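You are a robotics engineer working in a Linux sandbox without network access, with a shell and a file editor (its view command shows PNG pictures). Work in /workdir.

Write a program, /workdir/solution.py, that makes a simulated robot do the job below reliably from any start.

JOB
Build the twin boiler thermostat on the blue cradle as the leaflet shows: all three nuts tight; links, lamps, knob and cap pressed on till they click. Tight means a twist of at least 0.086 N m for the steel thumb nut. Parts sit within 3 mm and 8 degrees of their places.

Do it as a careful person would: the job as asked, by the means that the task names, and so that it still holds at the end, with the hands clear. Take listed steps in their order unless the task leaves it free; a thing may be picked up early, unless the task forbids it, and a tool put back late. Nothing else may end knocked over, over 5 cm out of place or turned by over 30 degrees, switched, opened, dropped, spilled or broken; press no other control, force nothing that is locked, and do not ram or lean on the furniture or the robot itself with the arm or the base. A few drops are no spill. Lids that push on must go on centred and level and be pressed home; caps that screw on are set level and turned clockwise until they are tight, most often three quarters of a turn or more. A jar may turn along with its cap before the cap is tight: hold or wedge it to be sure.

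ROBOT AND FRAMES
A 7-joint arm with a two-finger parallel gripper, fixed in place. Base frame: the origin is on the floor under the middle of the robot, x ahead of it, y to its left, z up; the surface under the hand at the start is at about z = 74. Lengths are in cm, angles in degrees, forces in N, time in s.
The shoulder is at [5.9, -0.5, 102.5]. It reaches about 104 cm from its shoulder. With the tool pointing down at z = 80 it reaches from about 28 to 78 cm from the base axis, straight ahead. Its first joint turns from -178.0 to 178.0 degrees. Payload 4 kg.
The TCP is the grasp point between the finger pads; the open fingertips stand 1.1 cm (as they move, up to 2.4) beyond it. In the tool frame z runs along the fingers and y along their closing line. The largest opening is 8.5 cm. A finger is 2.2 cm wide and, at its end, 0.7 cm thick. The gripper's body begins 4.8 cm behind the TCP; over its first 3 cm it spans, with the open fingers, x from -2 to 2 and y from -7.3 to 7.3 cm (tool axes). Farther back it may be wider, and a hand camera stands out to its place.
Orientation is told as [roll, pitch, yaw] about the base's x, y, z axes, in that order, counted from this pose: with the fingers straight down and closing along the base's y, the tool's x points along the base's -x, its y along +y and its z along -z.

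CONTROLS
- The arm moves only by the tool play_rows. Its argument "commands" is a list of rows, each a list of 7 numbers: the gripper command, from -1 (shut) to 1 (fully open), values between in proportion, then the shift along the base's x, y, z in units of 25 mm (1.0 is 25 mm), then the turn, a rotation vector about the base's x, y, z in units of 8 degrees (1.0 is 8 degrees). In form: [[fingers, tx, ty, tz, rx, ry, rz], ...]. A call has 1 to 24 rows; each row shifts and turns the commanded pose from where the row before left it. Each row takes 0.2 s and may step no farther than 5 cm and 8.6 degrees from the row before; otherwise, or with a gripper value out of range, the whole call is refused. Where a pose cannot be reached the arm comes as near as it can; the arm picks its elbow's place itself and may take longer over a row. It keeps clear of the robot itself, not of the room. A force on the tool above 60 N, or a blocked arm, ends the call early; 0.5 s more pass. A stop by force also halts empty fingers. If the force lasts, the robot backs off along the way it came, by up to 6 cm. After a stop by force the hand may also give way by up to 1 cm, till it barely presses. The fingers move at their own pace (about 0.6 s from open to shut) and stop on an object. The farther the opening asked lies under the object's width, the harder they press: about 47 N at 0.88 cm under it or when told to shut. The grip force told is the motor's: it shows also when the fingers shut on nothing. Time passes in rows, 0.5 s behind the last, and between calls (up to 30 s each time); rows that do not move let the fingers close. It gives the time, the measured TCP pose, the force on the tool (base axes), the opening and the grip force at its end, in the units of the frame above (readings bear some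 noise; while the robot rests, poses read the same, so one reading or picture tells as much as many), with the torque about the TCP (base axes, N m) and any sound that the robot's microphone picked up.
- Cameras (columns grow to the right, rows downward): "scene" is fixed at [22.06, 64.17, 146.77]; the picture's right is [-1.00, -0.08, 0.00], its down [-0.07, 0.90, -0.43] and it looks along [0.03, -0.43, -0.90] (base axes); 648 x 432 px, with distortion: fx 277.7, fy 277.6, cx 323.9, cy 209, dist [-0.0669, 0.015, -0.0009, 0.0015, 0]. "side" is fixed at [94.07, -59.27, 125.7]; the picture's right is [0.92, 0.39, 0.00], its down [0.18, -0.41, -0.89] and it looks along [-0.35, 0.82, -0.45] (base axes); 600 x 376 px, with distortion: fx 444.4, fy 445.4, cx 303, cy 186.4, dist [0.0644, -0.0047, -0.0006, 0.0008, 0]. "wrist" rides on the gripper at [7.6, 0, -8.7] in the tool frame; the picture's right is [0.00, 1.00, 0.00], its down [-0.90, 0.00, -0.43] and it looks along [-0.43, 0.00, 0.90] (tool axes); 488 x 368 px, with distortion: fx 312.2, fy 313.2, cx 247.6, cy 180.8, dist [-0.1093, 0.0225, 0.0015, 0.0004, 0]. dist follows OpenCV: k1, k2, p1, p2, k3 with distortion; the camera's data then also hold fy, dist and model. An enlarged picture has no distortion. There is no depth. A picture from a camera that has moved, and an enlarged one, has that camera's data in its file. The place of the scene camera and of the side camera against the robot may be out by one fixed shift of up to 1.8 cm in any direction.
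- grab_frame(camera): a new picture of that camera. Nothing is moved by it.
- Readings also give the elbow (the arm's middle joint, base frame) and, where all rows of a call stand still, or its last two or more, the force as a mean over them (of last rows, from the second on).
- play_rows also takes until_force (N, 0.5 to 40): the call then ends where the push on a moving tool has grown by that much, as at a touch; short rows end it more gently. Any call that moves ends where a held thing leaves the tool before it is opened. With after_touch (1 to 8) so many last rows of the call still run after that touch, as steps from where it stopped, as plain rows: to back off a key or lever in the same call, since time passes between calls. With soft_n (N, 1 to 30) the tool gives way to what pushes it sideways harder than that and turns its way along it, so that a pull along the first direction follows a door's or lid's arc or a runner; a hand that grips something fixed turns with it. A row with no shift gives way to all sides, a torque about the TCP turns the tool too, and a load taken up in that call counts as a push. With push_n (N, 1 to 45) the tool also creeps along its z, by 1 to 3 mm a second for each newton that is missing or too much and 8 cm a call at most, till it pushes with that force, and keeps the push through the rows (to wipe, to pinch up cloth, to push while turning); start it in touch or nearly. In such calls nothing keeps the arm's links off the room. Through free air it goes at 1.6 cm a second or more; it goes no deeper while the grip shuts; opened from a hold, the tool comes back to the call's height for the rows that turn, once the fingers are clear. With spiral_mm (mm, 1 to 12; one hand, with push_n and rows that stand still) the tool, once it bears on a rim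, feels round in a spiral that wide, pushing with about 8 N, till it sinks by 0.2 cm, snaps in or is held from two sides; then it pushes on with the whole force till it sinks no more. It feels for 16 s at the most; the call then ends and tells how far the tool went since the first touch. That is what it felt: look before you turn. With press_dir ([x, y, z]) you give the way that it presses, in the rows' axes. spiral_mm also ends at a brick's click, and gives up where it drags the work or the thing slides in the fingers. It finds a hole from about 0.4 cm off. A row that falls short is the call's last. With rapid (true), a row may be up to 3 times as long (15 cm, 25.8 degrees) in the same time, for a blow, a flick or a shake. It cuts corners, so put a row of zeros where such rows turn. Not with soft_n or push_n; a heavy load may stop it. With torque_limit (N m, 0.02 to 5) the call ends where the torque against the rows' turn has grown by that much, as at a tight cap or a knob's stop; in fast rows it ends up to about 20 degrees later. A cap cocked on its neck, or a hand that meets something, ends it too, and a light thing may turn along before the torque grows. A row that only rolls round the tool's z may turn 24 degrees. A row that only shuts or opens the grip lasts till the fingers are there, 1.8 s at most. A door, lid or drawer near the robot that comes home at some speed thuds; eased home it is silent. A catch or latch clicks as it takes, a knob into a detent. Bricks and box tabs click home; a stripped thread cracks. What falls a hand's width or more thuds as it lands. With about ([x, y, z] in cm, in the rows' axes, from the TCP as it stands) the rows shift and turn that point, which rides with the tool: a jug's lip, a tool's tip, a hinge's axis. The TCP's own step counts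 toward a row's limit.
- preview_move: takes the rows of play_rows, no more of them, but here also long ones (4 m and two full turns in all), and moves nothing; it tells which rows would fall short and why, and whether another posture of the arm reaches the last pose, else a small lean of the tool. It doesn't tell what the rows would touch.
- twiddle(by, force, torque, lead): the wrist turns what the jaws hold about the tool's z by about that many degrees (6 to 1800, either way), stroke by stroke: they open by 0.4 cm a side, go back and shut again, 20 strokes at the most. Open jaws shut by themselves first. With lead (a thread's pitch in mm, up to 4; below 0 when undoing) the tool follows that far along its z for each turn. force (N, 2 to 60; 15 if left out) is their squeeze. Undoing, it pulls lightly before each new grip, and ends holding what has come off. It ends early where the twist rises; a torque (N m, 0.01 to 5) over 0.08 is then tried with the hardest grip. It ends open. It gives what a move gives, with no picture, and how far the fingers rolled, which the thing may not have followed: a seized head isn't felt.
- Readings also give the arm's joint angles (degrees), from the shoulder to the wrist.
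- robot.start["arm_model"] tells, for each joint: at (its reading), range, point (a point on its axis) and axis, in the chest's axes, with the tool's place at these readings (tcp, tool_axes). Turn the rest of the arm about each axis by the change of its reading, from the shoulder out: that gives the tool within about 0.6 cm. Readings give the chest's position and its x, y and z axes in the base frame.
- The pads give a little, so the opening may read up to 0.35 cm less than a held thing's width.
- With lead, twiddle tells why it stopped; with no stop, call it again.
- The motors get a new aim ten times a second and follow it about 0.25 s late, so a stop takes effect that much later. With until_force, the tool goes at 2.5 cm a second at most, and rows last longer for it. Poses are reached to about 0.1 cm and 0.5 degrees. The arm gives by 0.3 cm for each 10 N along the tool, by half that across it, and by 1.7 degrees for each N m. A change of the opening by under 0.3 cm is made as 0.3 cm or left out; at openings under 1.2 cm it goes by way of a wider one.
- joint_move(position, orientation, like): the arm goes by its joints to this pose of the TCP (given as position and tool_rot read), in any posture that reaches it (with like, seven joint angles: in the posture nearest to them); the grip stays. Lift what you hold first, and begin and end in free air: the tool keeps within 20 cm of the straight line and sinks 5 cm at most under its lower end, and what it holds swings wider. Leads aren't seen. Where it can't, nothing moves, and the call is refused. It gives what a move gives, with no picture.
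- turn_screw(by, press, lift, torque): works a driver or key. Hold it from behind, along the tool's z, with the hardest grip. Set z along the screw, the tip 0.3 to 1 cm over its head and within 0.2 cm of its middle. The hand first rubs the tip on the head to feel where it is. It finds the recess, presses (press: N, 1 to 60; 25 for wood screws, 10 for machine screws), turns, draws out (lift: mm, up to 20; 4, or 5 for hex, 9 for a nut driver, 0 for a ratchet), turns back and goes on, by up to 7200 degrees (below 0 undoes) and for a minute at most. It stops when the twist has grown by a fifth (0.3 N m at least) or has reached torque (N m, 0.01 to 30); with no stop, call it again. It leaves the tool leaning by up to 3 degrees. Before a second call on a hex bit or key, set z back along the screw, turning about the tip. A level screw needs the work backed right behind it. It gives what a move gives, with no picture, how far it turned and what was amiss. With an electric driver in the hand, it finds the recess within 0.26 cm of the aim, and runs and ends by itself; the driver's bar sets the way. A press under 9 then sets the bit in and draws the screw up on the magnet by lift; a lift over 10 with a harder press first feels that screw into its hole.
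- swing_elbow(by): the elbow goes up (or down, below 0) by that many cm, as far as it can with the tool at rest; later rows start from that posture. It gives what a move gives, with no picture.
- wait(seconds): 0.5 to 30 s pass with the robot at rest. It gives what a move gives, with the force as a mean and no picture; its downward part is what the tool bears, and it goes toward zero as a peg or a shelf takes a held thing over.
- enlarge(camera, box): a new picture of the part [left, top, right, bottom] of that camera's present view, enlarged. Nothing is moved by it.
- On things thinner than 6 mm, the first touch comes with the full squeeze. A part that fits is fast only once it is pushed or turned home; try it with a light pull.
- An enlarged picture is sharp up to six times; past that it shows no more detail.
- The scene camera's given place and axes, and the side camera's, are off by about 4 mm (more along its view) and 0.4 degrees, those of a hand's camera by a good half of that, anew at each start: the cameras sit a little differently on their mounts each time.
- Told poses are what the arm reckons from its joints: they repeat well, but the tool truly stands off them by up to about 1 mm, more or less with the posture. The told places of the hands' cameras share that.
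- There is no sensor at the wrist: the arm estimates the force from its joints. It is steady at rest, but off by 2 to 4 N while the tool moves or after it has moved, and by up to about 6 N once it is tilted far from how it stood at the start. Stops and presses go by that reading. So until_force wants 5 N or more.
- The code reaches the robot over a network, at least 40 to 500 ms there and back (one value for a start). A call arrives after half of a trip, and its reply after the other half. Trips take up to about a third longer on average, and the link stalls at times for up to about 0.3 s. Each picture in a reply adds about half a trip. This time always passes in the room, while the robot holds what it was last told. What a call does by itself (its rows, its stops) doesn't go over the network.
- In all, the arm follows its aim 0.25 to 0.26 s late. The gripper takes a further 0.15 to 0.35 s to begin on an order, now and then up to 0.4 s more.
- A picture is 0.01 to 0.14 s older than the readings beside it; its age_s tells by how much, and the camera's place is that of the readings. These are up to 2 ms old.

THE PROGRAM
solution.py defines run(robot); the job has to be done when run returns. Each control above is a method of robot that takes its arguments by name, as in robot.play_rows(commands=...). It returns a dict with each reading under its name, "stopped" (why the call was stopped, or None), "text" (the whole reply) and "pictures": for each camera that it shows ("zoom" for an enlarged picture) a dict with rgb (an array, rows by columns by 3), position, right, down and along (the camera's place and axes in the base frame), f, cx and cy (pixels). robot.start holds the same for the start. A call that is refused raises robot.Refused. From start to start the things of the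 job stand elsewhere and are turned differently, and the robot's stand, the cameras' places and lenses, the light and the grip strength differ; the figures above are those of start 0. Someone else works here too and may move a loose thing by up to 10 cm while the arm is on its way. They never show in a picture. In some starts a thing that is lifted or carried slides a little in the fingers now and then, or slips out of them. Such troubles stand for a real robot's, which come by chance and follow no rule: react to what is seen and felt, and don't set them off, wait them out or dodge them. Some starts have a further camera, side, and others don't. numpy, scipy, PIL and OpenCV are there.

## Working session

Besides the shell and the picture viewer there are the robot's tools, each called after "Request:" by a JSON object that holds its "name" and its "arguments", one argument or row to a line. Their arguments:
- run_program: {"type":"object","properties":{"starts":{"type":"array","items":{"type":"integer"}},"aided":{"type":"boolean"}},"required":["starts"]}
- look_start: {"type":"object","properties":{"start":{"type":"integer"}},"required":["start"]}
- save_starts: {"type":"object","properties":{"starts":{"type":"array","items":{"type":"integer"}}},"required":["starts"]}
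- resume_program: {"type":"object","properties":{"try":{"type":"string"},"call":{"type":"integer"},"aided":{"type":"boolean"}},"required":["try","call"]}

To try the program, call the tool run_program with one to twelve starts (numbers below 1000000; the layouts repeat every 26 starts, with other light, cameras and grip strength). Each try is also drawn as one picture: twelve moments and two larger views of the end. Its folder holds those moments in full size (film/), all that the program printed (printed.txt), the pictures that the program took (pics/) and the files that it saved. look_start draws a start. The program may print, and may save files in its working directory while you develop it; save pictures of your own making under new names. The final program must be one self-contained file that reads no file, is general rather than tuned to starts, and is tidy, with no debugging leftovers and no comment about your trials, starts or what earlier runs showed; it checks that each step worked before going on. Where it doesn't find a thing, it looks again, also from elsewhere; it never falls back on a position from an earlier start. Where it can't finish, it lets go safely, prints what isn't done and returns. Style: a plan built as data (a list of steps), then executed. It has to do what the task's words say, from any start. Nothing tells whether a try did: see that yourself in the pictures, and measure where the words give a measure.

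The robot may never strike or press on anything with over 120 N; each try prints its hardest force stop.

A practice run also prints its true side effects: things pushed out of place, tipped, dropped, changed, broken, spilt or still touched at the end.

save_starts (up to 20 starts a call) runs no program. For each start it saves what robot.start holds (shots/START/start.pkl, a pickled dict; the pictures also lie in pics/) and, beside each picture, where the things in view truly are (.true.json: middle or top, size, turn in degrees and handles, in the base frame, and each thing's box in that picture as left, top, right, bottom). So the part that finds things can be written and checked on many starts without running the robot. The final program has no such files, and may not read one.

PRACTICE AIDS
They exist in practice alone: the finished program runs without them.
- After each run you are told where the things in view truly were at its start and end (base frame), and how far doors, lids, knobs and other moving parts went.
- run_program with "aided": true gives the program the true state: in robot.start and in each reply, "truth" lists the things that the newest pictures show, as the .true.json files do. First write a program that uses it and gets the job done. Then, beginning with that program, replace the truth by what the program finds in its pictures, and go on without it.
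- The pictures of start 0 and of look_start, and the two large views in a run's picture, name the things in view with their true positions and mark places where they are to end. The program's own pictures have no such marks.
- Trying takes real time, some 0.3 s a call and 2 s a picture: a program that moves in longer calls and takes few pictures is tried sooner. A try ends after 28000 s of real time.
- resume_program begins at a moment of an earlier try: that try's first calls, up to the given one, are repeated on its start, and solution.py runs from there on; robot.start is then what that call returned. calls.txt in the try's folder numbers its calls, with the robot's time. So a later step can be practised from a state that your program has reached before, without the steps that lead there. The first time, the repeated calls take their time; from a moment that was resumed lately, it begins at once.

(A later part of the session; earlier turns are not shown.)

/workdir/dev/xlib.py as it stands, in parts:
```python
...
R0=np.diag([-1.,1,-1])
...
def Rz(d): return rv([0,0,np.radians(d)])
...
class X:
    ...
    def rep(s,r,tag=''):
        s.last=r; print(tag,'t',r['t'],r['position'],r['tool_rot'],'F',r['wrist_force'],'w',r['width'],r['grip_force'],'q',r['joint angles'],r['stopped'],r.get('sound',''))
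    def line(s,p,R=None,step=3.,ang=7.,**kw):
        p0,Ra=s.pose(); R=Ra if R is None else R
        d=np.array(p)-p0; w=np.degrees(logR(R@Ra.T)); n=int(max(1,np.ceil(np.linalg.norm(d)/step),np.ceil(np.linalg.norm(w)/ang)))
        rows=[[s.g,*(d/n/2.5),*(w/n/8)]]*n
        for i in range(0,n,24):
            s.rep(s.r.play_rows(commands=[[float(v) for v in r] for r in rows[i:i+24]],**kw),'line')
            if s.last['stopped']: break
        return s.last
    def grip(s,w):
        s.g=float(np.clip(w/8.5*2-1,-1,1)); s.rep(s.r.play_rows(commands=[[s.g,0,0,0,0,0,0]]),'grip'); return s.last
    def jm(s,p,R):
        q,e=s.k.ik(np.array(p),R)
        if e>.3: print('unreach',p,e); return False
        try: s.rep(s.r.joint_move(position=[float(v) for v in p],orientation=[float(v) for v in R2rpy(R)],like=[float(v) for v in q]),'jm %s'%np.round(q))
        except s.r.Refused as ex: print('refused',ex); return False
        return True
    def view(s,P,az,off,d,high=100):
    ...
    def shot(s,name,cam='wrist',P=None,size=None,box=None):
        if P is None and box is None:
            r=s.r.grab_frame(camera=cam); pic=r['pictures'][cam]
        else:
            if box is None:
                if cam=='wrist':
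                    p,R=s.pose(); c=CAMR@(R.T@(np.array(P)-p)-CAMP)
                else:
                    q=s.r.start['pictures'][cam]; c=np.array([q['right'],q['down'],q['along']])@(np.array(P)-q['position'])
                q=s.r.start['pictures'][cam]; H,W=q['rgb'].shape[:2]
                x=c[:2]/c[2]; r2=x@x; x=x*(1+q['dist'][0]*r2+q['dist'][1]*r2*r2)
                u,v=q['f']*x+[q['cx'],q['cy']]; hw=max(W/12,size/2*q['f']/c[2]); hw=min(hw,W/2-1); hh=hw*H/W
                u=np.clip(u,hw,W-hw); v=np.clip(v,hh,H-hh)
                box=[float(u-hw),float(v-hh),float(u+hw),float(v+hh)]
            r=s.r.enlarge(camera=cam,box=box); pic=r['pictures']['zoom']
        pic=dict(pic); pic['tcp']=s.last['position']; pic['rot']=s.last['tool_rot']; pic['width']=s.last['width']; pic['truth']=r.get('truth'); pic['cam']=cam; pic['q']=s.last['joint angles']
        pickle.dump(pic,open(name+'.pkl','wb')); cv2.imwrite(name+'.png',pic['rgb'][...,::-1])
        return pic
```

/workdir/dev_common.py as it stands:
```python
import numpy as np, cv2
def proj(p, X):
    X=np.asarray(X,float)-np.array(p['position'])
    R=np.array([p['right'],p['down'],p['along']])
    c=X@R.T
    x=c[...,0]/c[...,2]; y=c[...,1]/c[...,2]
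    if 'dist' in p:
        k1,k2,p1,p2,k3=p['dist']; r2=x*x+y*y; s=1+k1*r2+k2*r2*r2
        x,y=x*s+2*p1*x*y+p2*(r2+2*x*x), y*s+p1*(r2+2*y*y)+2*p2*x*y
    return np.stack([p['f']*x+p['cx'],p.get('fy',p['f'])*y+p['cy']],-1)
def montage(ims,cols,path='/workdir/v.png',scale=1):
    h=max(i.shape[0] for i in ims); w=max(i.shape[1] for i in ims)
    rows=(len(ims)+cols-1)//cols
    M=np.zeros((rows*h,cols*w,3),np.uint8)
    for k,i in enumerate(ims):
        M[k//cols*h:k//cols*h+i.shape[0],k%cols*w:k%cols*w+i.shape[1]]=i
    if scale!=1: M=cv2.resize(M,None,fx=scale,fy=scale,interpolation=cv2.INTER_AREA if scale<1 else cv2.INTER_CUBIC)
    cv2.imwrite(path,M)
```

View /workdir/v.png

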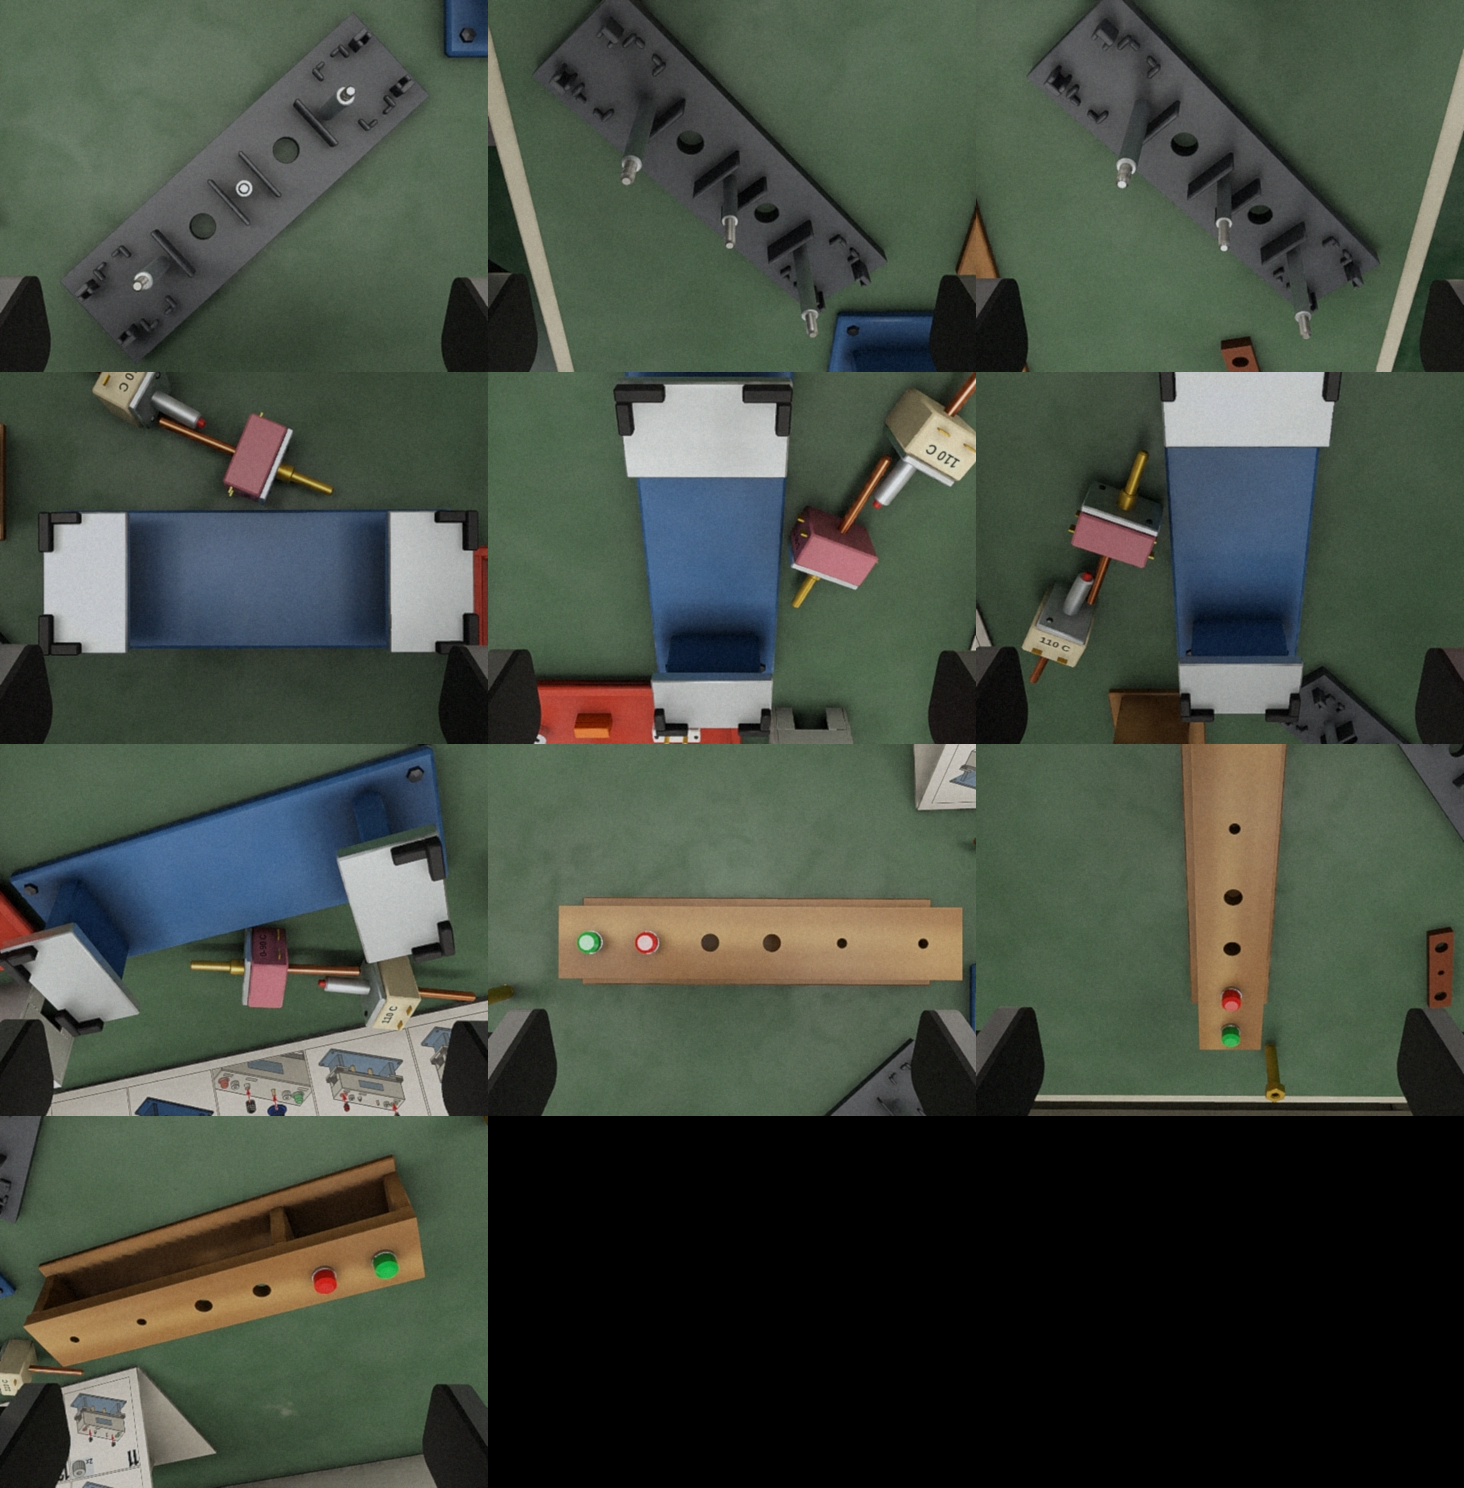

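```bash
cd /workdir; sed -i "s/s.last=r; print(tag,'t',\(.*\))$/s.last=r; open('log.txt','a').write(' '.join(map(str,(tag,'t',\1)))+'\\\\n')/" dev/xlib.py; grep -n "def rep" -A1 dev/xlib.py; cat > dev/x2.py <<'EOF'
def run(robot):
    x=X(robot); t0=time.time()
    e=np.array([1,-1,0])/2**.5; n=np.array([1,1,0])/2**.5
    A=np.array
    groups={'A':(A([51.5,15.5,75.3]),{'term':(A([51.7,20.4,75.7]),5.5),'link':(A([50.6,12.3,75.1]),4),'nut':(A([48.7,7.6,74.9]),4)}),
            'B':(A([58.5,8.5,75.3]),{'gland':(A([59.2,12.9,75.4]),5),'knob':(A([54.7,8.0,75.3]),6),'cap':(A([59.0,2.5,75.3]),6)})}
    for g,(P,items) in groups.items():
        for az,off in((-135,0),(-45,55),(135,50),(25,62),(-110,50)):
            if x.view(P,az,off,21):
                x.shot(f'{g}_{az}_{off}',P=P,size=22)
                for nm,(Q,size) in items.items(): x.shot(f'{nm}_{az}_{off}',P=Q,size=size)
    # plate
    P=A([18.1,42.8,75.]); u=A([np.cos(np.radians(-3)),np.sin(np.radians(-3)),0])
    for k,(az,off) in enumerate(((-93,0),(-3,35),(177,35),(70,58),(-93,40))):
        if x.view(P+[0,0,1],az,off,24):
            x.shot(f'plate_{k}',P=P+[0,0,1],size=25)
            for j,d in enumerate((-7.8,-2.8,2.8,7.8)): x.shot(f'plate_{k}_{j}',P=P+u*d+[0,0,.3],size=8.5)
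            for j,d in enumerate((-5.9,0,5.9)): x.shot(f'stud_{k}_{j}',P=P+u*d+[0,0,5.],size=4)
    for nm,P,size,vs in (('ctl',A([46.4,40.2,75.7]),13,((-100,0),(-10,45),(170,40),(80,55))),('lim',A([44.5,48.3,76.1]),13,((-164,0),(-50,45),(106,40),(16,55))),('slv',A([33.6,20.7,77.]),8,((-135,0),(-45,55),(110,60))),('bar',A([4.2,53.8,74.4]),10,((-121,0),(149,50),(59,55)))):
        for az,off in vs:
            if x.view(P,az,off,22):
                x.shot(f'{nm}_{az}_{off}',P=P,size=size)
                x.shot(f'{nm}_{az}_{off}z',P=P+([0,0,2.5] if nm=='slv' else [0,0,0]),size=size*.5)
    print('real',time.time()-t0)
EOF
cat dev/xlib.py dev/x2.py > solution.py
```

```text
41:    def rep(s,r,tag=''):
42-        s.last=r; open('log.txt','a').write(' '.join(map(str,(tag,'t',r['t'],r['position'],r['tool_rot'],'F',r['wrist_force'],'w',r['width'],r['grip_force'],'q',r['joint angles'],r['stopped'],r.get('sound',''))))+'\n')
```

Request:
{"name": "run_program", "arguments": {
  "starts": [2]
}}

```text
start 2: the program ran to its end; ended at 270 s after 164 calls; force stops 0; side effects: none; picture: runs/006_start2/film.png
truly, at the start (base frame, cm): back plate middle [18.1, 42.8, 77.7], turned -3.0 degrees; brass immersion sleeve middle [7.2, 71.6, 77.0], turned 71.0 degrees; brass immersion sleeve middle [33.6, 20.7, 77.0], turned -66.0 degrees; control thermostat middle [46.4, 40.2, 75.7], turned 80.0 degrees; safety limiter middle [44.5, 48.3, 76.1], turned -164.0 degrees; clamp bar middle [4.2, 53.8, 74.4], turned 149.0 degrees; terminal block middle [51.7, 20.4, 75.7], turned -45.0 degrees; cable gland middle [59.2, 12.9, 75.4], turned -45.0 degrees; terminal block middle [55.2, 16.9, 75.7], turned -45.0 degrees; cable gland middle [63.1, 9.0,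 75.4], turned -45.0 degrees; housing hood middle [65.5, 21.0, 76.8], turned -45.0 degrees; link plug middle [47.1, 15.8, 75.1], turned -45.0 degrees; link plug middle [50.6, 12.3, 75.1], turned -45.0 degrees; steel thumb nut middle [44.8, 11.4, 74.9], turned -45.0 degrees; steel thumb nut middle [48.7, 7.6, 74.9], turned -45.0 degrees; steel thumb nut middle [52.6, 3.7, 74.9], turned -45.0 degrees
truly, at the end (base frame, cm): back plate middle [18.1, 42.8, 77.7], turned -3.0 degrees; brass immersion sleeve middle [7.2, 71.6, 77.0], turned 71.0 degrees; brass immersion sleeve middle [33.6, 20.7, 77.0], turned -66.0 degrees; control thermostat middle [46.4, 40.2, 75.7], turned 80.0 degrees; safety limiter middle [44.5, 48.3, 76.1], turned -164.0 degrees; clamp bar middle [4.2, 53.8, 74.4], turned 149.0 degrees; terminal block middle [51.7, 20.4, 75.7], turned -45.0 degrees; cable gland middle [59.2, 12.9, 75.4], turned -45.0 degrees; terminal block middle [55.2, 16.9, 75.7], turned -45.0 degrees; cable gland middle [63.1, 9.0, 75.4], turned -45.0 degrees; housing hood middle [65.5, 21.0, 76.8], turned -45.0 degrees; link plug middle [47.1, 15.8, 75.1], turned -45.0 degrees; link plug middle [50.6, 12.3, 75.1], turned -45.0 degrees; steel thumb nut middle [44.8, 11.4, 74.9], turned -45.0 degrees; steel thumb nut middle [48.7, 7.6, 74.9], turned -45.0 degrees; steel thumb nut middle [52.6, 3.7, 74.9], turned -45.0 degrees
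unreach [51.5 15.5 75.3] 25 62
unreach [18.1 42.8 76. ] 70 58
unreach [33.6 20.7 77. ] -135 0
refused it found no way there; nothing moved
refused it found no way there; nothing moved
real 159.76818990707397
```

```bash
cd /workdir; cat > mont.py <<'EOF'
import sys,glob
from dev_common import *
cols=int(sys.argv[1]); fs=[]
for g in sys.argv[2:]: fs+=sorted(glob.glob(g))
ims=[]
for f in fs:
    im=cv2.imread(f); cv2.putText(im,f.split('/')[-1][:-4],(3,14),0,.5,(0,255,255),1); ims.append(im)
montage(ims,cols)
EOF
R=runs/006_start2; python3 mont.py 4 "$R/gland*.png" "$R/term*.png" "$R/knob_*_0.png" "$R/knob_25*.png" "$R/cap_25*.png" "$R/link_*_0.png" "$R/link_-45*.png" "$R/nut_*_0.png" "$R/nut_-45*.png"
```

```text
(no output)
```

View /workdir/v.png

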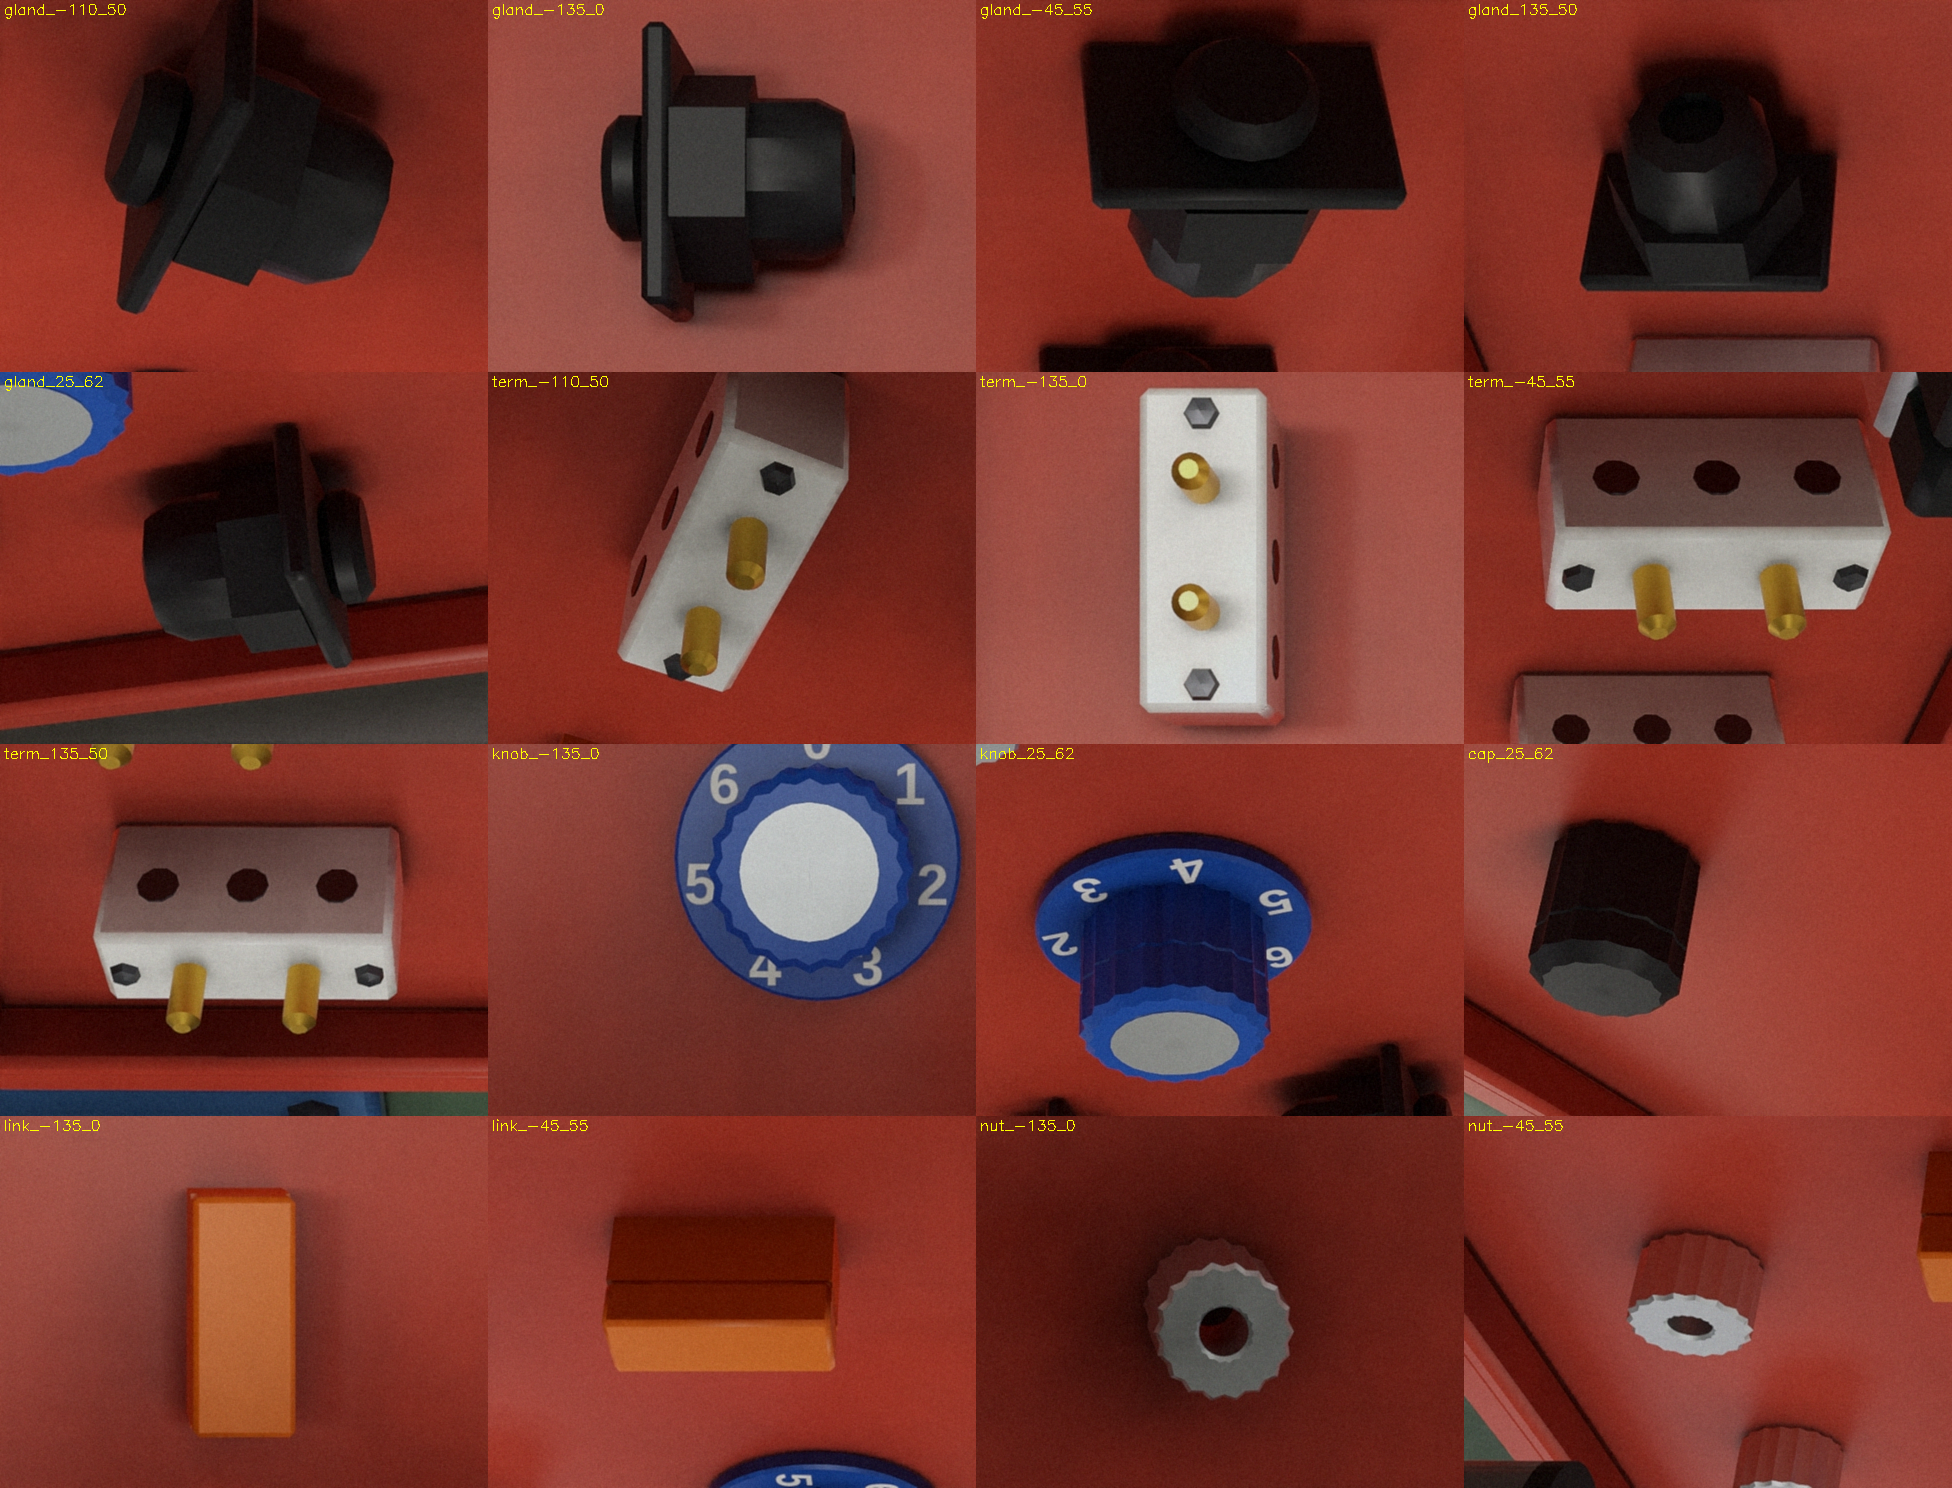

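```bash
cd /workdir; R=runs/006_start2; ls $R/*.png | xargs -n1 basename | tr '\n' ' '; python3 mont.py 4 "$R/plate_0_[0-3].png" "$R/plate_4_[0-3].png" "$R/plate_1_[03].png" "$R/stud_4_[01].png"; cp v.png v2.png; python3 mont.py 4 "$R/ctl*[0-9].png" "$R/lim*[0-9].png" "$R/slv*[0-9].png" "$R/bar*[0-9].png"
```

```text
A_-110_50.png A_-135_0.png A_-45_55.png A_135_50.png B_-110_50.png B_-135_0.png B_-45_55.png B_135_50.png B_25_62.png bar_149_50.png bar_149_50z.png cap_-110_50.png cap_-135_0.png cap_-45_55.png cap_135_50.png cap_25_62.png ctl_-100_0.png ctl_-100_0z.png ctl_-10_45.png ctl_-10_45z.png ctl_170_40.png ctl_170_40z.png ctl_80_55.png ctl_80_55z.png film.png gland_-110_50.png gland_-135_0.png gland_-45_55.png gland_135_50.png gland_25_62.png knob_-110_50.png knob_-135_0.png knob_-45_55.png knob_135_50.png knob_25_62.png lim_-164_0.png lim_-164_0z.png lim_-50_45.png lim_-50_45z.png lim_106_40.png lim_106_40z.png lim_16_55.png lim_16_55z.png link_-110_50.png link_-135_0.png link_-45_55.png link_135_50.png nut_-110_50.png nut_-135_0.png nut_-45_55.png nut_135_50.png plate_0.png plate_0_0.png plate_0_1.png plate_0_2.png plate_0_3.png plate_1.png plate_1_0.png plate_1_1.png plate_1_2.png plate_1_3.png plate_2.png plate_2_0.png plate_2_1.png plate_2_2.png plate_2_3.png plate_4.png plate_4_0.png plate_4_1.png plate_4_2.png plate_4_3.png slv_-45_55.png slv_-45_55z.png slv_110_60.png slv_110_60z.png stud_0_0.png stud_0_1.png stud_0_2.png stud_1_0.png stud_1_1.png stud_1_2.png stud_2_0.png stud_2_1.png stud_2_2.png stud_4_0.png stud_4_1.png stud_4_2.png term_-110_50.png term_-135_0.png term_-45_55.png term_135_50.png 
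```

View /workdir/v2.png

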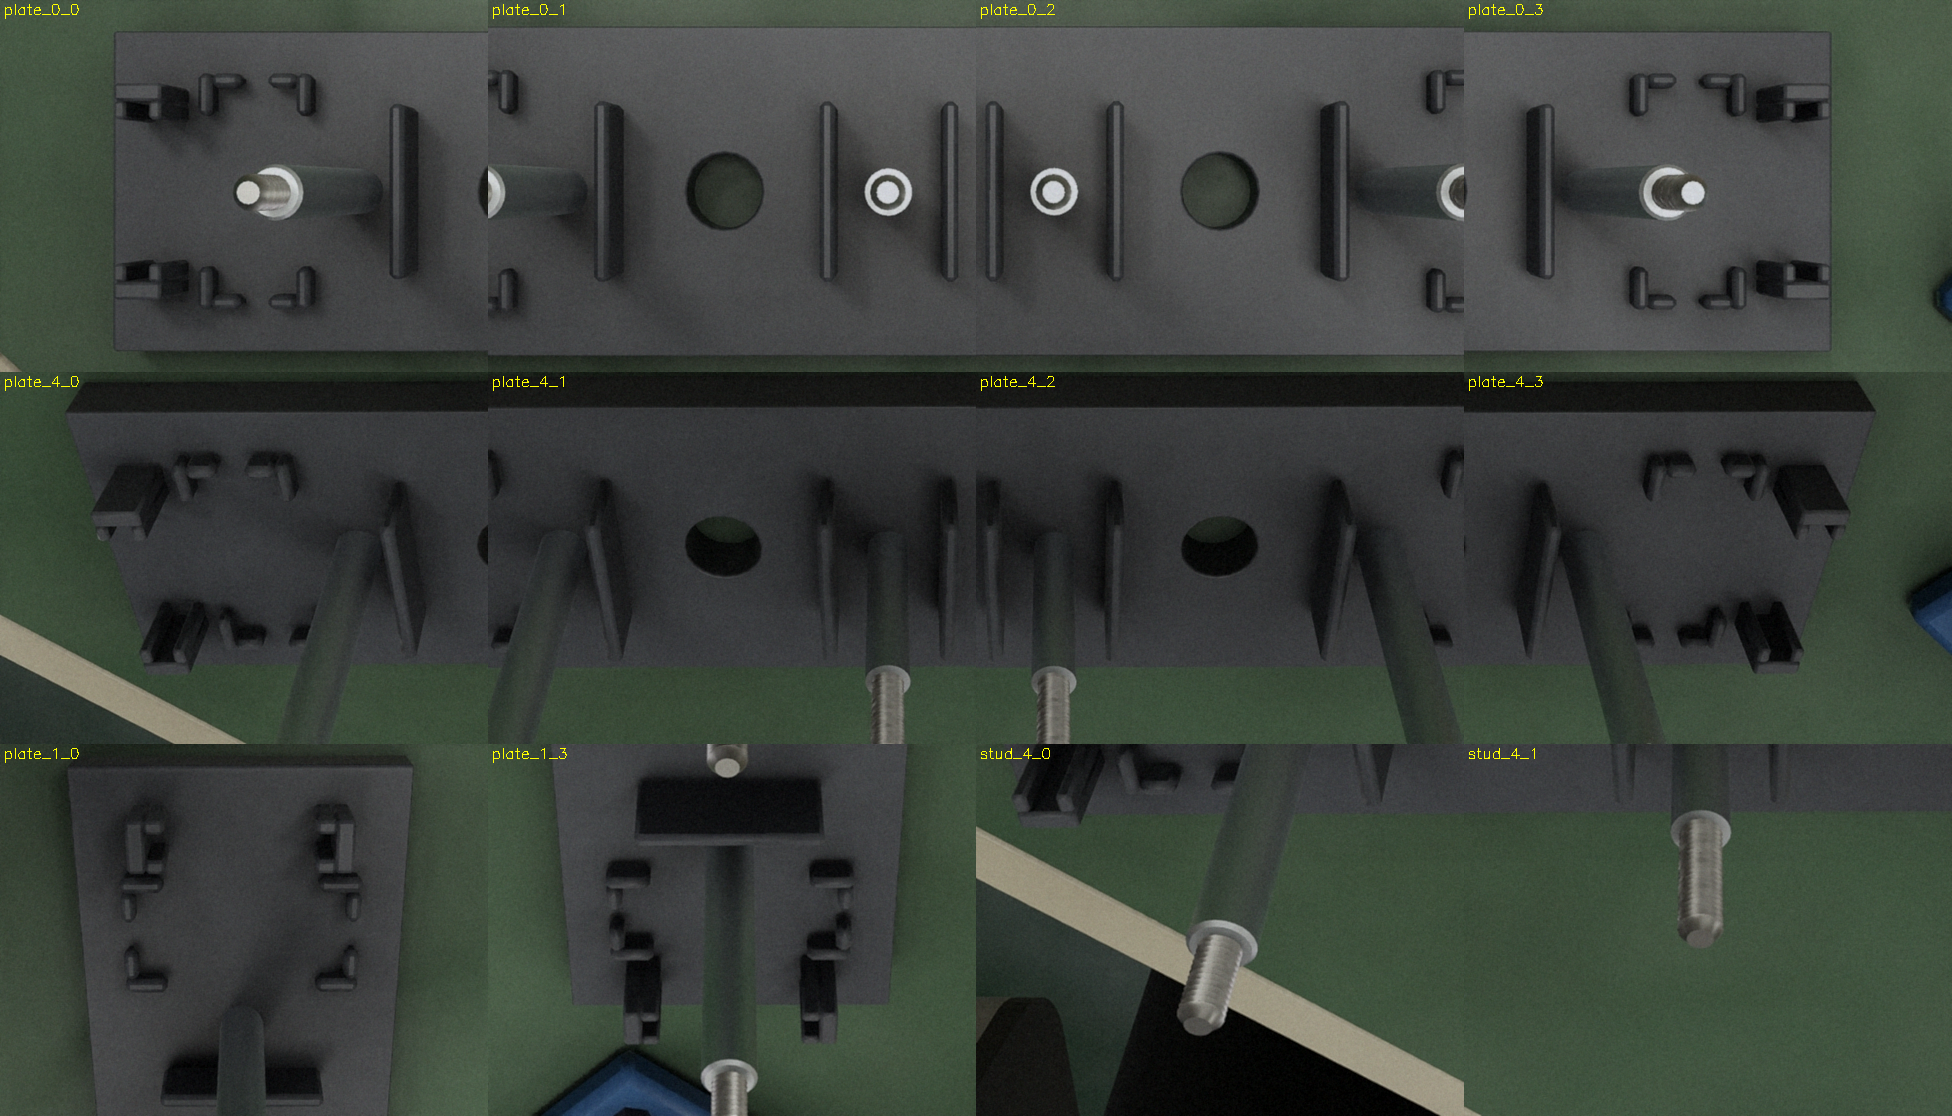

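View /workdir/v.png

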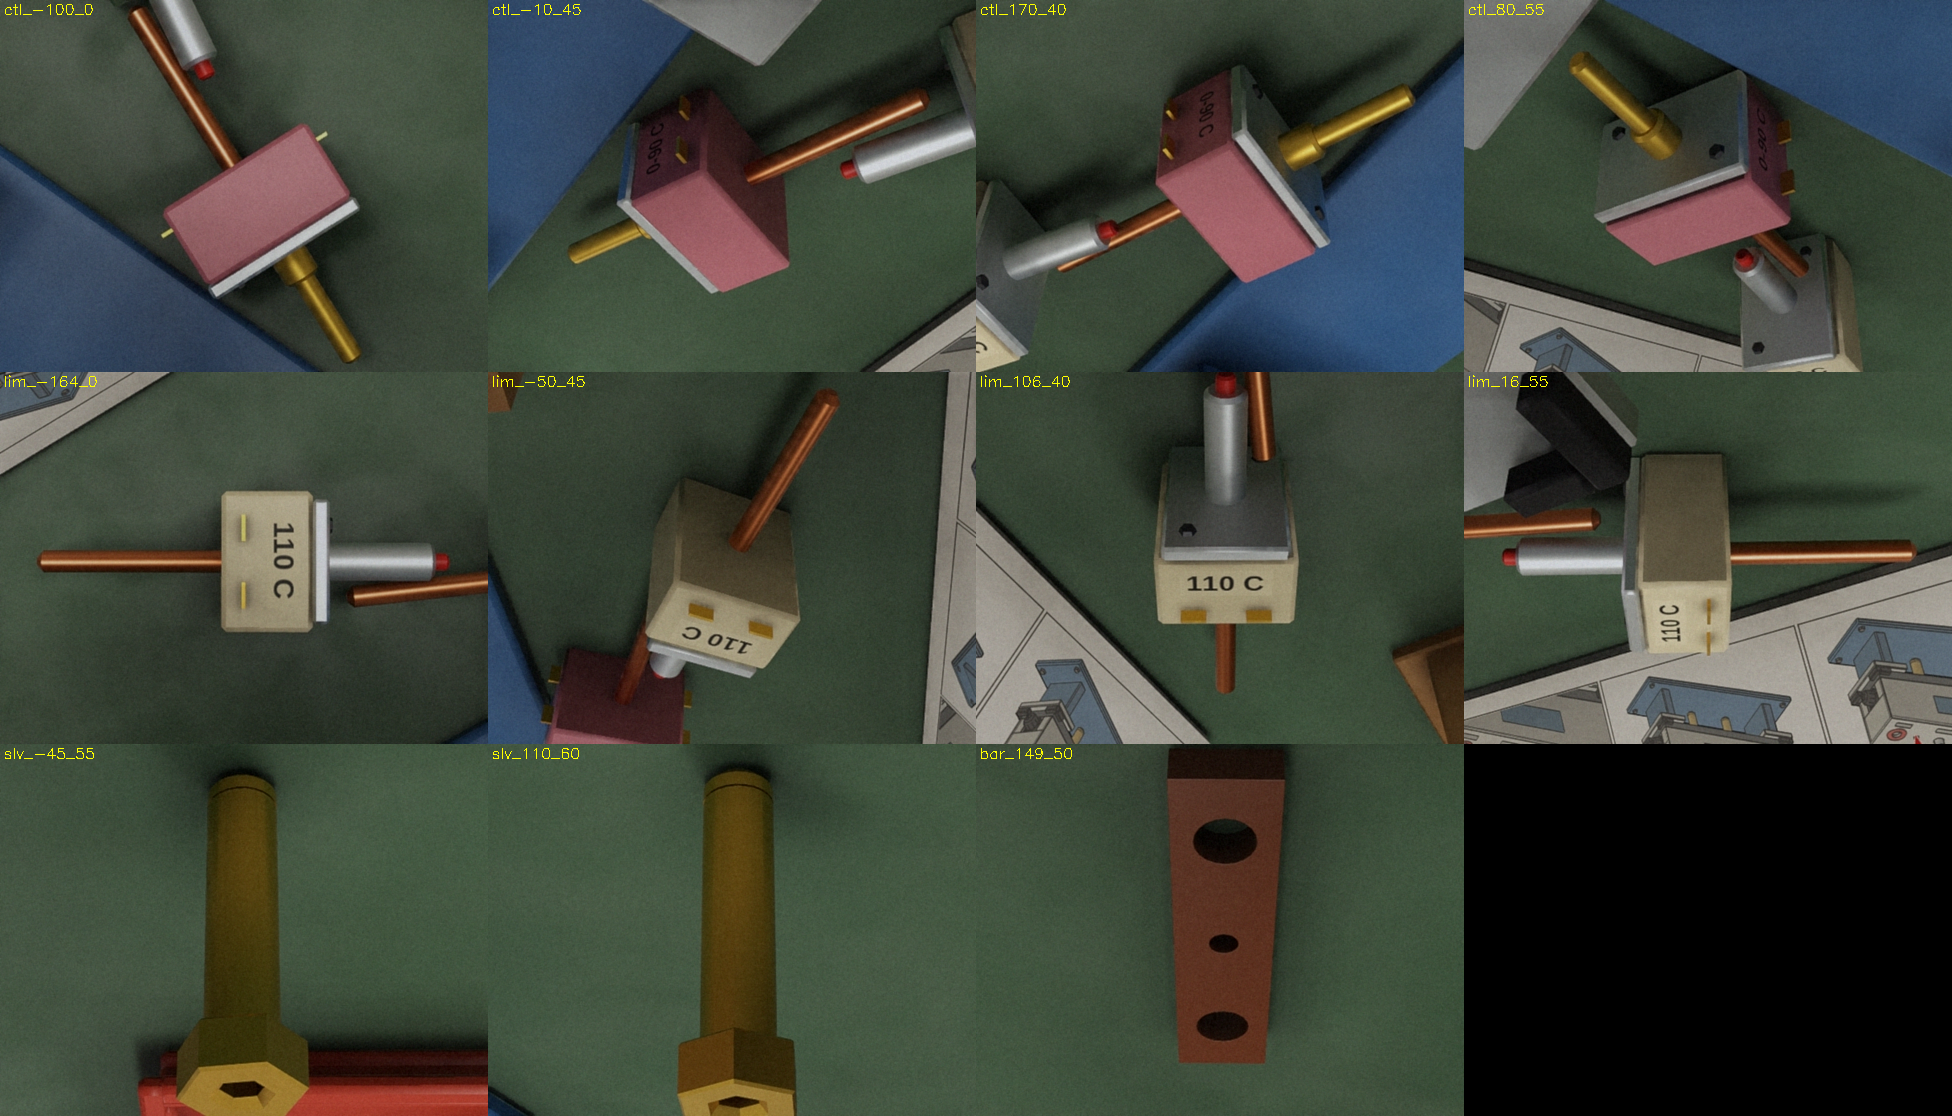

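```bash
cd /workdir; cat > dev/x3.py <<'EOF'
def run(robot):
    x=X(robot); t0=time.time(); A=np.array
    sd=robot.start['pictures']['side']; c=sd['position']
    P=A([58.,-8,100]); d=P-c; d/=np.linalg.norm(d); print('side',c,d)
    # tool z perpendicular to the view
    h=np.cross(d,[0,0,1]); h/=np.linalg.norm(h); z=np.cross(d,h); z*=-np.sign(z[2])
    for nm,xx in (('x',d),('y',h)):
        R=np.array([xx,np.cross(z,xx),z]).T
        x.jm(P+z*6,R)
        for w in ((8.5,6.5,4.5,3,1.8,0) if nm=='x' else (8.5,2)):
            x.grip(w); x.grip(w)
            x.shot(f'grip{nm}_{w}',cam='side',P=P+z*2,size=26)
            if nm=='x': x.shot(f'gripw_{w}',box=[0,184,488,368]) if w>4 else x.shot(f'gripw_{w}',box=[140,195,356,358])
        x.shot(f'arm{nm}',cam='side',P=P-z*8,size=60)
    x.grip(8.5)
    for nm,P,size,vs in (('hood',A([65.5,21,78]),24,((-135,0),(25,40),(-45,50))),('lamp',A([17.5,67.5,83]),10,((-135,0),(45,55),(135,50))),('slv',A([33.6,20.7,78.5]),8,((-100,10),)),('bar',A([4.2,53.8,74.4]),11,((-60,10),(20,40)))):
        for az,off in vs:
            if x.view(P,az,off,24):
                x.shot(f'{nm}_{az}_{off}',P=P,size=size)
                if nm=='hood':
                    for k in (-1,1): x.shot(f'{nm}_{az}_{off}_{k}',P=P+k*A([3.8,-3.8,0])+[0,0,1],size=13)
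                if nm=='slv': x.shot('slvtop',P=P+[0,0,1.6],size=4)
    if x.view(A([62,52,88.]),45,50,36):
        x.shot('leaf')
        for i in range(4):
            for j in range(3): x.shot(f'leaf_{j}{i}',box=[50+i*95,20+j*95,50+i*95+130,20+j*95+98])
    for k,P in enumerate((A([25,55,74.]),A([45,35,74.]),A([60,12,74.]))):
        if x.view(P,[-45,-45,-45][k],20,52): x.shot(f'wide{k}')
    # motion semantics
    x.jm(A([40,25,100.]),Rz(-45)@R0); x.grip(0)
    x.line([36,27,80.],Rz(-45)@R0)
    for i in range(3): x.rep(robot.play_rows(commands=[[-1,0,0,0,0,0,0]]),'zero')
    for i in range(4): x.rep(robot.play_rows(commands=[[-1,0.008,0,0,0,0,0]]),'x+.02')
    for i in range(3): x.line([36,27,80.],Rz(-45)@R0)
    x.line([36,27,75.],step=.25,until_force=6); print(x.last['text'])
    x.rep(robot.wait(seconds=.5),'wait')
    x.rep(robot.play_rows(commands=[[-1,0,0,0,0,0,0]]*8,push_n=20),'push'); print(x.last['text'])
    x.rep(robot.play_rows(commands=[[-1,0,0,0,0,0,0]]),'zero')
    x.rep(robot.play_rows(commands=[[-1,0,0,.4,0,0,0]]),'up1')
    x.line([36,27,90.])
    print('real',time.time()-t0)
EOF
cat dev/xlib.py dev/x3.py > solution.py
```

```text
(no output)
```

Request:
{"name": "run_program", "arguments": {
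  "starts": [2]
}}

```text
start 2: the program ran to its end; ended at 207 s after 116 calls; force stops 0; side effects: none; picture: runs/007_start2/film.png
truly, at the start (base frame, cm): back plate middle [18.1, 42.8, 77.7], turned -3.0 degrees; brass immersion sleeve middle [7.2, 71.6, 77.0], turned 71.0 degrees; brass immersion sleeve middle [33.6, 20.7, 77.0], turned -66.0 degrees; control thermostat middle [46.4, 40.2, 75.7], turned 80.0 degrees; safety limiter middle [44.5, 48.3, 76.1], turned -164.0 degrees; clamp bar middle [4.2, 53.8, 74.4], turned 149.0 degrees; terminal block middle [51.7, 20.4, 75.7], turned -45.0 degrees; cable gland middle [59.2, 12.9, 75.4], turned -45.0 degrees; terminal block middle [55.2, 16.9, 75.7], turned -45.0 degrees; cable gland middle [63.1, 9.0, 75.4], turned -45.0 degrees; housing hood middle [65.5, 21.0, 76.8], turned -45.0 degrees; link plug middle [47.1, 15.8, 75.1], turned -45.0 degrees; link plug middle [50.6, 12.3, 75.1], turned -45.0 degrees; steel thumb nut middle [44.8, 11.4, 74.9], turned -45.0 degrees; steel thumb nut middle [48.7, 7.6, 74.9], turned -45.0 degrees; steel thumb nut middle [52.6, 3.7, 74.9], turned -45.0 degrees
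truly, at the end (base frame, cm): back plate middle [18.1, 42.8, 77.7], turned -3.0 degrees; brass immersion sleeve middle [7.2, 71.6, 77.0], turned 71.0 degrees; brass immersion sleeve middle [33.6, 20.7, 77.0], turned -66.0 degrees; control thermostat middle [46.4, 40.2, 75.7], turned 80.0 degrees; safety limiter middle [44.5, 48.3, 76.1], turned -164.0 degrees; clamp bar middle [4.2, 53.8, 74.4], turned 149.0 degrees; terminal block middle [51.7, 20.4, 75.7], turned -45.0 degrees; cable gland middle [59.2, 12.9, 75.4], turned -45.0 degrees; terminal block middle [55.2, 16.9, 75.7], turned -45.0 degrees; cable gland middle [63.1, 9.0, 75.4], turned -45.0 degrees; housing hood middle [65.5, 21.0, 76.8], turned -45.0 degrees; link plug middle [47.1, 15.8, 75.1], turned -45.0 degrees; link plug middle [50.6, 12.3, 75.1], turned -45.0 degrees; steel thumb nut middle [44.8, 11.4, 74.9], turned -45.0 degrees; steel thumb nut middle [48.7, 7.6, 74.9], turned -45.0 degrees; steel thumb nut middle [52.6, 3.7, 74.9], turned -45.0 degrees
side [ 44.43 -53.62 115.92] [ 0.27038656  0.90899299 -0.31721106]
refused it found no way there; nothing moved
unreach [25. 55. 74.] -45 20
t: 199.3
position: [36.07, 27.02, 76.35]
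tool_rot: [-0.2, -0.3, -44.8]
wrist_force: [-0.7, 0.5, 1.1]
moment: [-0.05, -0.07, 0.07]
width: 0.0
grip_force: 49.8
joint angles: [40.6, 38.7, -2.0, 114.4, 3.4, 27.1, 90.1]
elbow: [26.29, 16.69, 135.31]
joints allow a turn about the tool's z of: [330.0, -140.0]
chest position: [0.01, -0.0, 102.48]
chest axes: [[1.0, 0.0, 0.0], [0.0, 1.0, 0.0], [0.0, 0.0, 1.0]]
stopped in row 17: the force on the tool changed by as much as was asked; the commanded pose now lies on the row's line, as far along as the tool got
t: 203.0
position: [36.07, 27.01, 76.34]
tool_rot: [-0.1, -0.1, -44.8]
wrist_force: [-3.7, -2.9, 18.9]
mean force: [-3.71, -2.84, 18.16]
moment: [-0.03, 0.1, 0.06]
width: 0.0
grip_force: 49.6
joint angles: [40.2, 38.8, -2.3, 114.5, 3.4, 26.9, 90.2]
elbow: [26.52, 16.6, 135.29]
joints allow a turn about the tool's z of: [330.0, -140.0]
chest position: [-0.02, -0.02, 102.48]
chest axes: [[1.0, 0.0, 0.0003], [0.0, 1.0, 0.0002], [-0.0003, -0.0002, 1.0]]
real 104.36193633079529
```

```bash
cd /workdir; R=runs/007_start2; tail -21 $R/log.txt | cut -c1-125; python3 mont.py 3 "$R/gripx_[8310]*.png" "$R/gripy*.png" "$R/arm*.png" "$R/gripw_1.8.png"; cp v.png v2.png; python3 mont.py 4 "$R/leaf_[012][0-3].png"
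```

```text
jm [ 20.  29.   0.  52.  -5. 101. 114.] t 177.0 [52.22, 19.79, 113.47] [0.1, 5.5, -44.9] F [-0.7, 2.9, -0.8] w 8.48 0.1 q [19
line t 177.9 [52.21, 19.8, 113.48] [0.1, 5.4, -44.9] F [-0.8, 2.9, -0.8] w 8.48 0.0 q [19.6, 29.0, -0.9, 51.9, -4.6, 101.3, 1
jm [36. 18.  0. 94.  0. 68. 99.] t 181.2 [40.01, 25.01, 99.96] [0.1, -0.1, -45.1] F [0.4, -0.1, -0.2] w 8.48 0.0 q [34.9, 17.
grip t 183.1 [40.02, 25.02, 99.98] [0.1, -0.1, -45.2] F [0.5, 0.0, -0.2] w 0.0 49.3 q [34.9, 18.0, -1.7, 93.7, 0.7, 68.2, 98.
line t 185.3 [35.95, 26.95, 80.05] [-0.2, -0.1, -44.7] F [-0.3, 0.5, 0.2] w 0.0 49.7 q [40.4, 33.9, -2.1, 113.4, 2.4, 32.9, 9
zero t 186.3 [35.95, 26.94, 80.04] [-0.1, -0.1, -44.7] F [0.0, 0.8, 0.2] w 0.0 49.7 q [40.3, 33.8, -2.2, 113.5, 2.4, 32.8, 91
zero t 187.3 [35.96, 26.94, 80.05] [-0.1, -0.1, -44.7] F [0.0, 0.8, 0.2] w 0.0 49.8 q [40.3, 33.8, -2.2, 113.5, 2.4, 32.8, 91
zero t 188.2 [35.95, 26.94, 80.05] [-0.1, -0.1, -44.7] F [0.0, 0.7, 0.2] w 0.0 49.6 q [40.3, 33.8, -2.2, 113.5, 2.4, 32.8, 91
x+.02 t 189.2 [35.95, 26.94, 80.05] [-0.1, -0.1, -44.7] F [0.0, 0.8, 0.2] w 0.0 49.7 q [40.3, 33.8, -2.2, 113.5, 2.4, 32.8, 9
x+.02 t 190.2 [36.03, 26.96, 80.05] [-0.2, -0.1, -44.7] F [0.5, 0.6, 0.2] w 0.0 49.6 q [40.2, 33.9, -2.2, 113.3, 2.4, 33.0, 9
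x+.02 t 191.2 [36.03, 26.98, 80.09] [-0.1, -0.1, -44.7] F [0.9, 0.8, 0.4] w 0.0 49.7 q [40.2, 33.9, -2.2, 113.4, 2.4, 32.9, 9
x+.02 t 192.1 [36.03, 26.98, 80.08] [-0.1, -0.1, -44.7] F [0.9, 0.8, 0.3] w 0.0 49.8 q [40.2, 33.9, -2.2, 113.4, 2.4, 32.9, 9
line t 193.1 [36.01, 26.96, 79.95] [-0.1, -0.1, -45.2] F [0.9, 0.7, 0.4] w 0.0 49.8 q [40.3, 34.0, -2.1, 113.4, 2.3, 32.8, 90
line t 194.1 [36.03, 27.02, 79.96] [0.1, 0.5, -44.8] F [0.5, -0.8, 0.5] w 0.0 49.5 q [39.5, 34.0, -2.8, 113.5, 2.0, 32.4, 91.
line t 195.1 [36.05, 27.03, 80.09] [-0.2, -0.3, -44.8] F [0.9, 0.2, -0.2] w 0.0 49.9 q [40.6, 33.9, -2.0, 113.2, 2.6, 33.1, 9
line t 199.3 [36.07, 27.02, 76.35] [-0.2, -0.3, -44.8] F [-0.7, 0.5, 1.1] w 0.0 49.8 q [40.6, 38.7, -2.0, 114.4, 3.4, 27.1, 9
wait t 200.6 [36.06, 27.01, 76.35] [-0.2, -0.3, -44.8] F [-0.8, 0.4, 0.8] w 0.0 49.5 q [40.6, 38.7, -2.0, 114.4, 3.4, 27.1, 9
push t 203.0 [36.07, 27.01, 76.34] [-0.1, -0.1, -44.8] F [-3.7, -2.9, 18.9] w 0.0 49.6 q [40.2, 38.8, -2.3, 114.5, 3.4, 26.9,
zero t 203.9 [36.07, 27.01, 76.34] [-0.1, -0.1, -44.8] F [-3.7, -2.9, 18.8] w 0.0 49.7 q [40.2, 38.8, -2.3, 114.5, 3.4, 26.9,
up1 t 204.9 [36.01, 26.98, 76.44] [-0.1, -0.1, -44.8] F [1.2, 0.8, -0.6] w 0.0 49.1 q [40.1, 38.6, -2.4, 114.5, 3.5, 27.1, 90
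line t 206.6 [36.0, 26.97, 90.12] [0.2, -0.2, -45.2] F [-0.1, -0.7, -2.0] w 0.0 49.8 q [37.9, 22.9, -5.3, 107.3, 2.9, 49.7, 9
```

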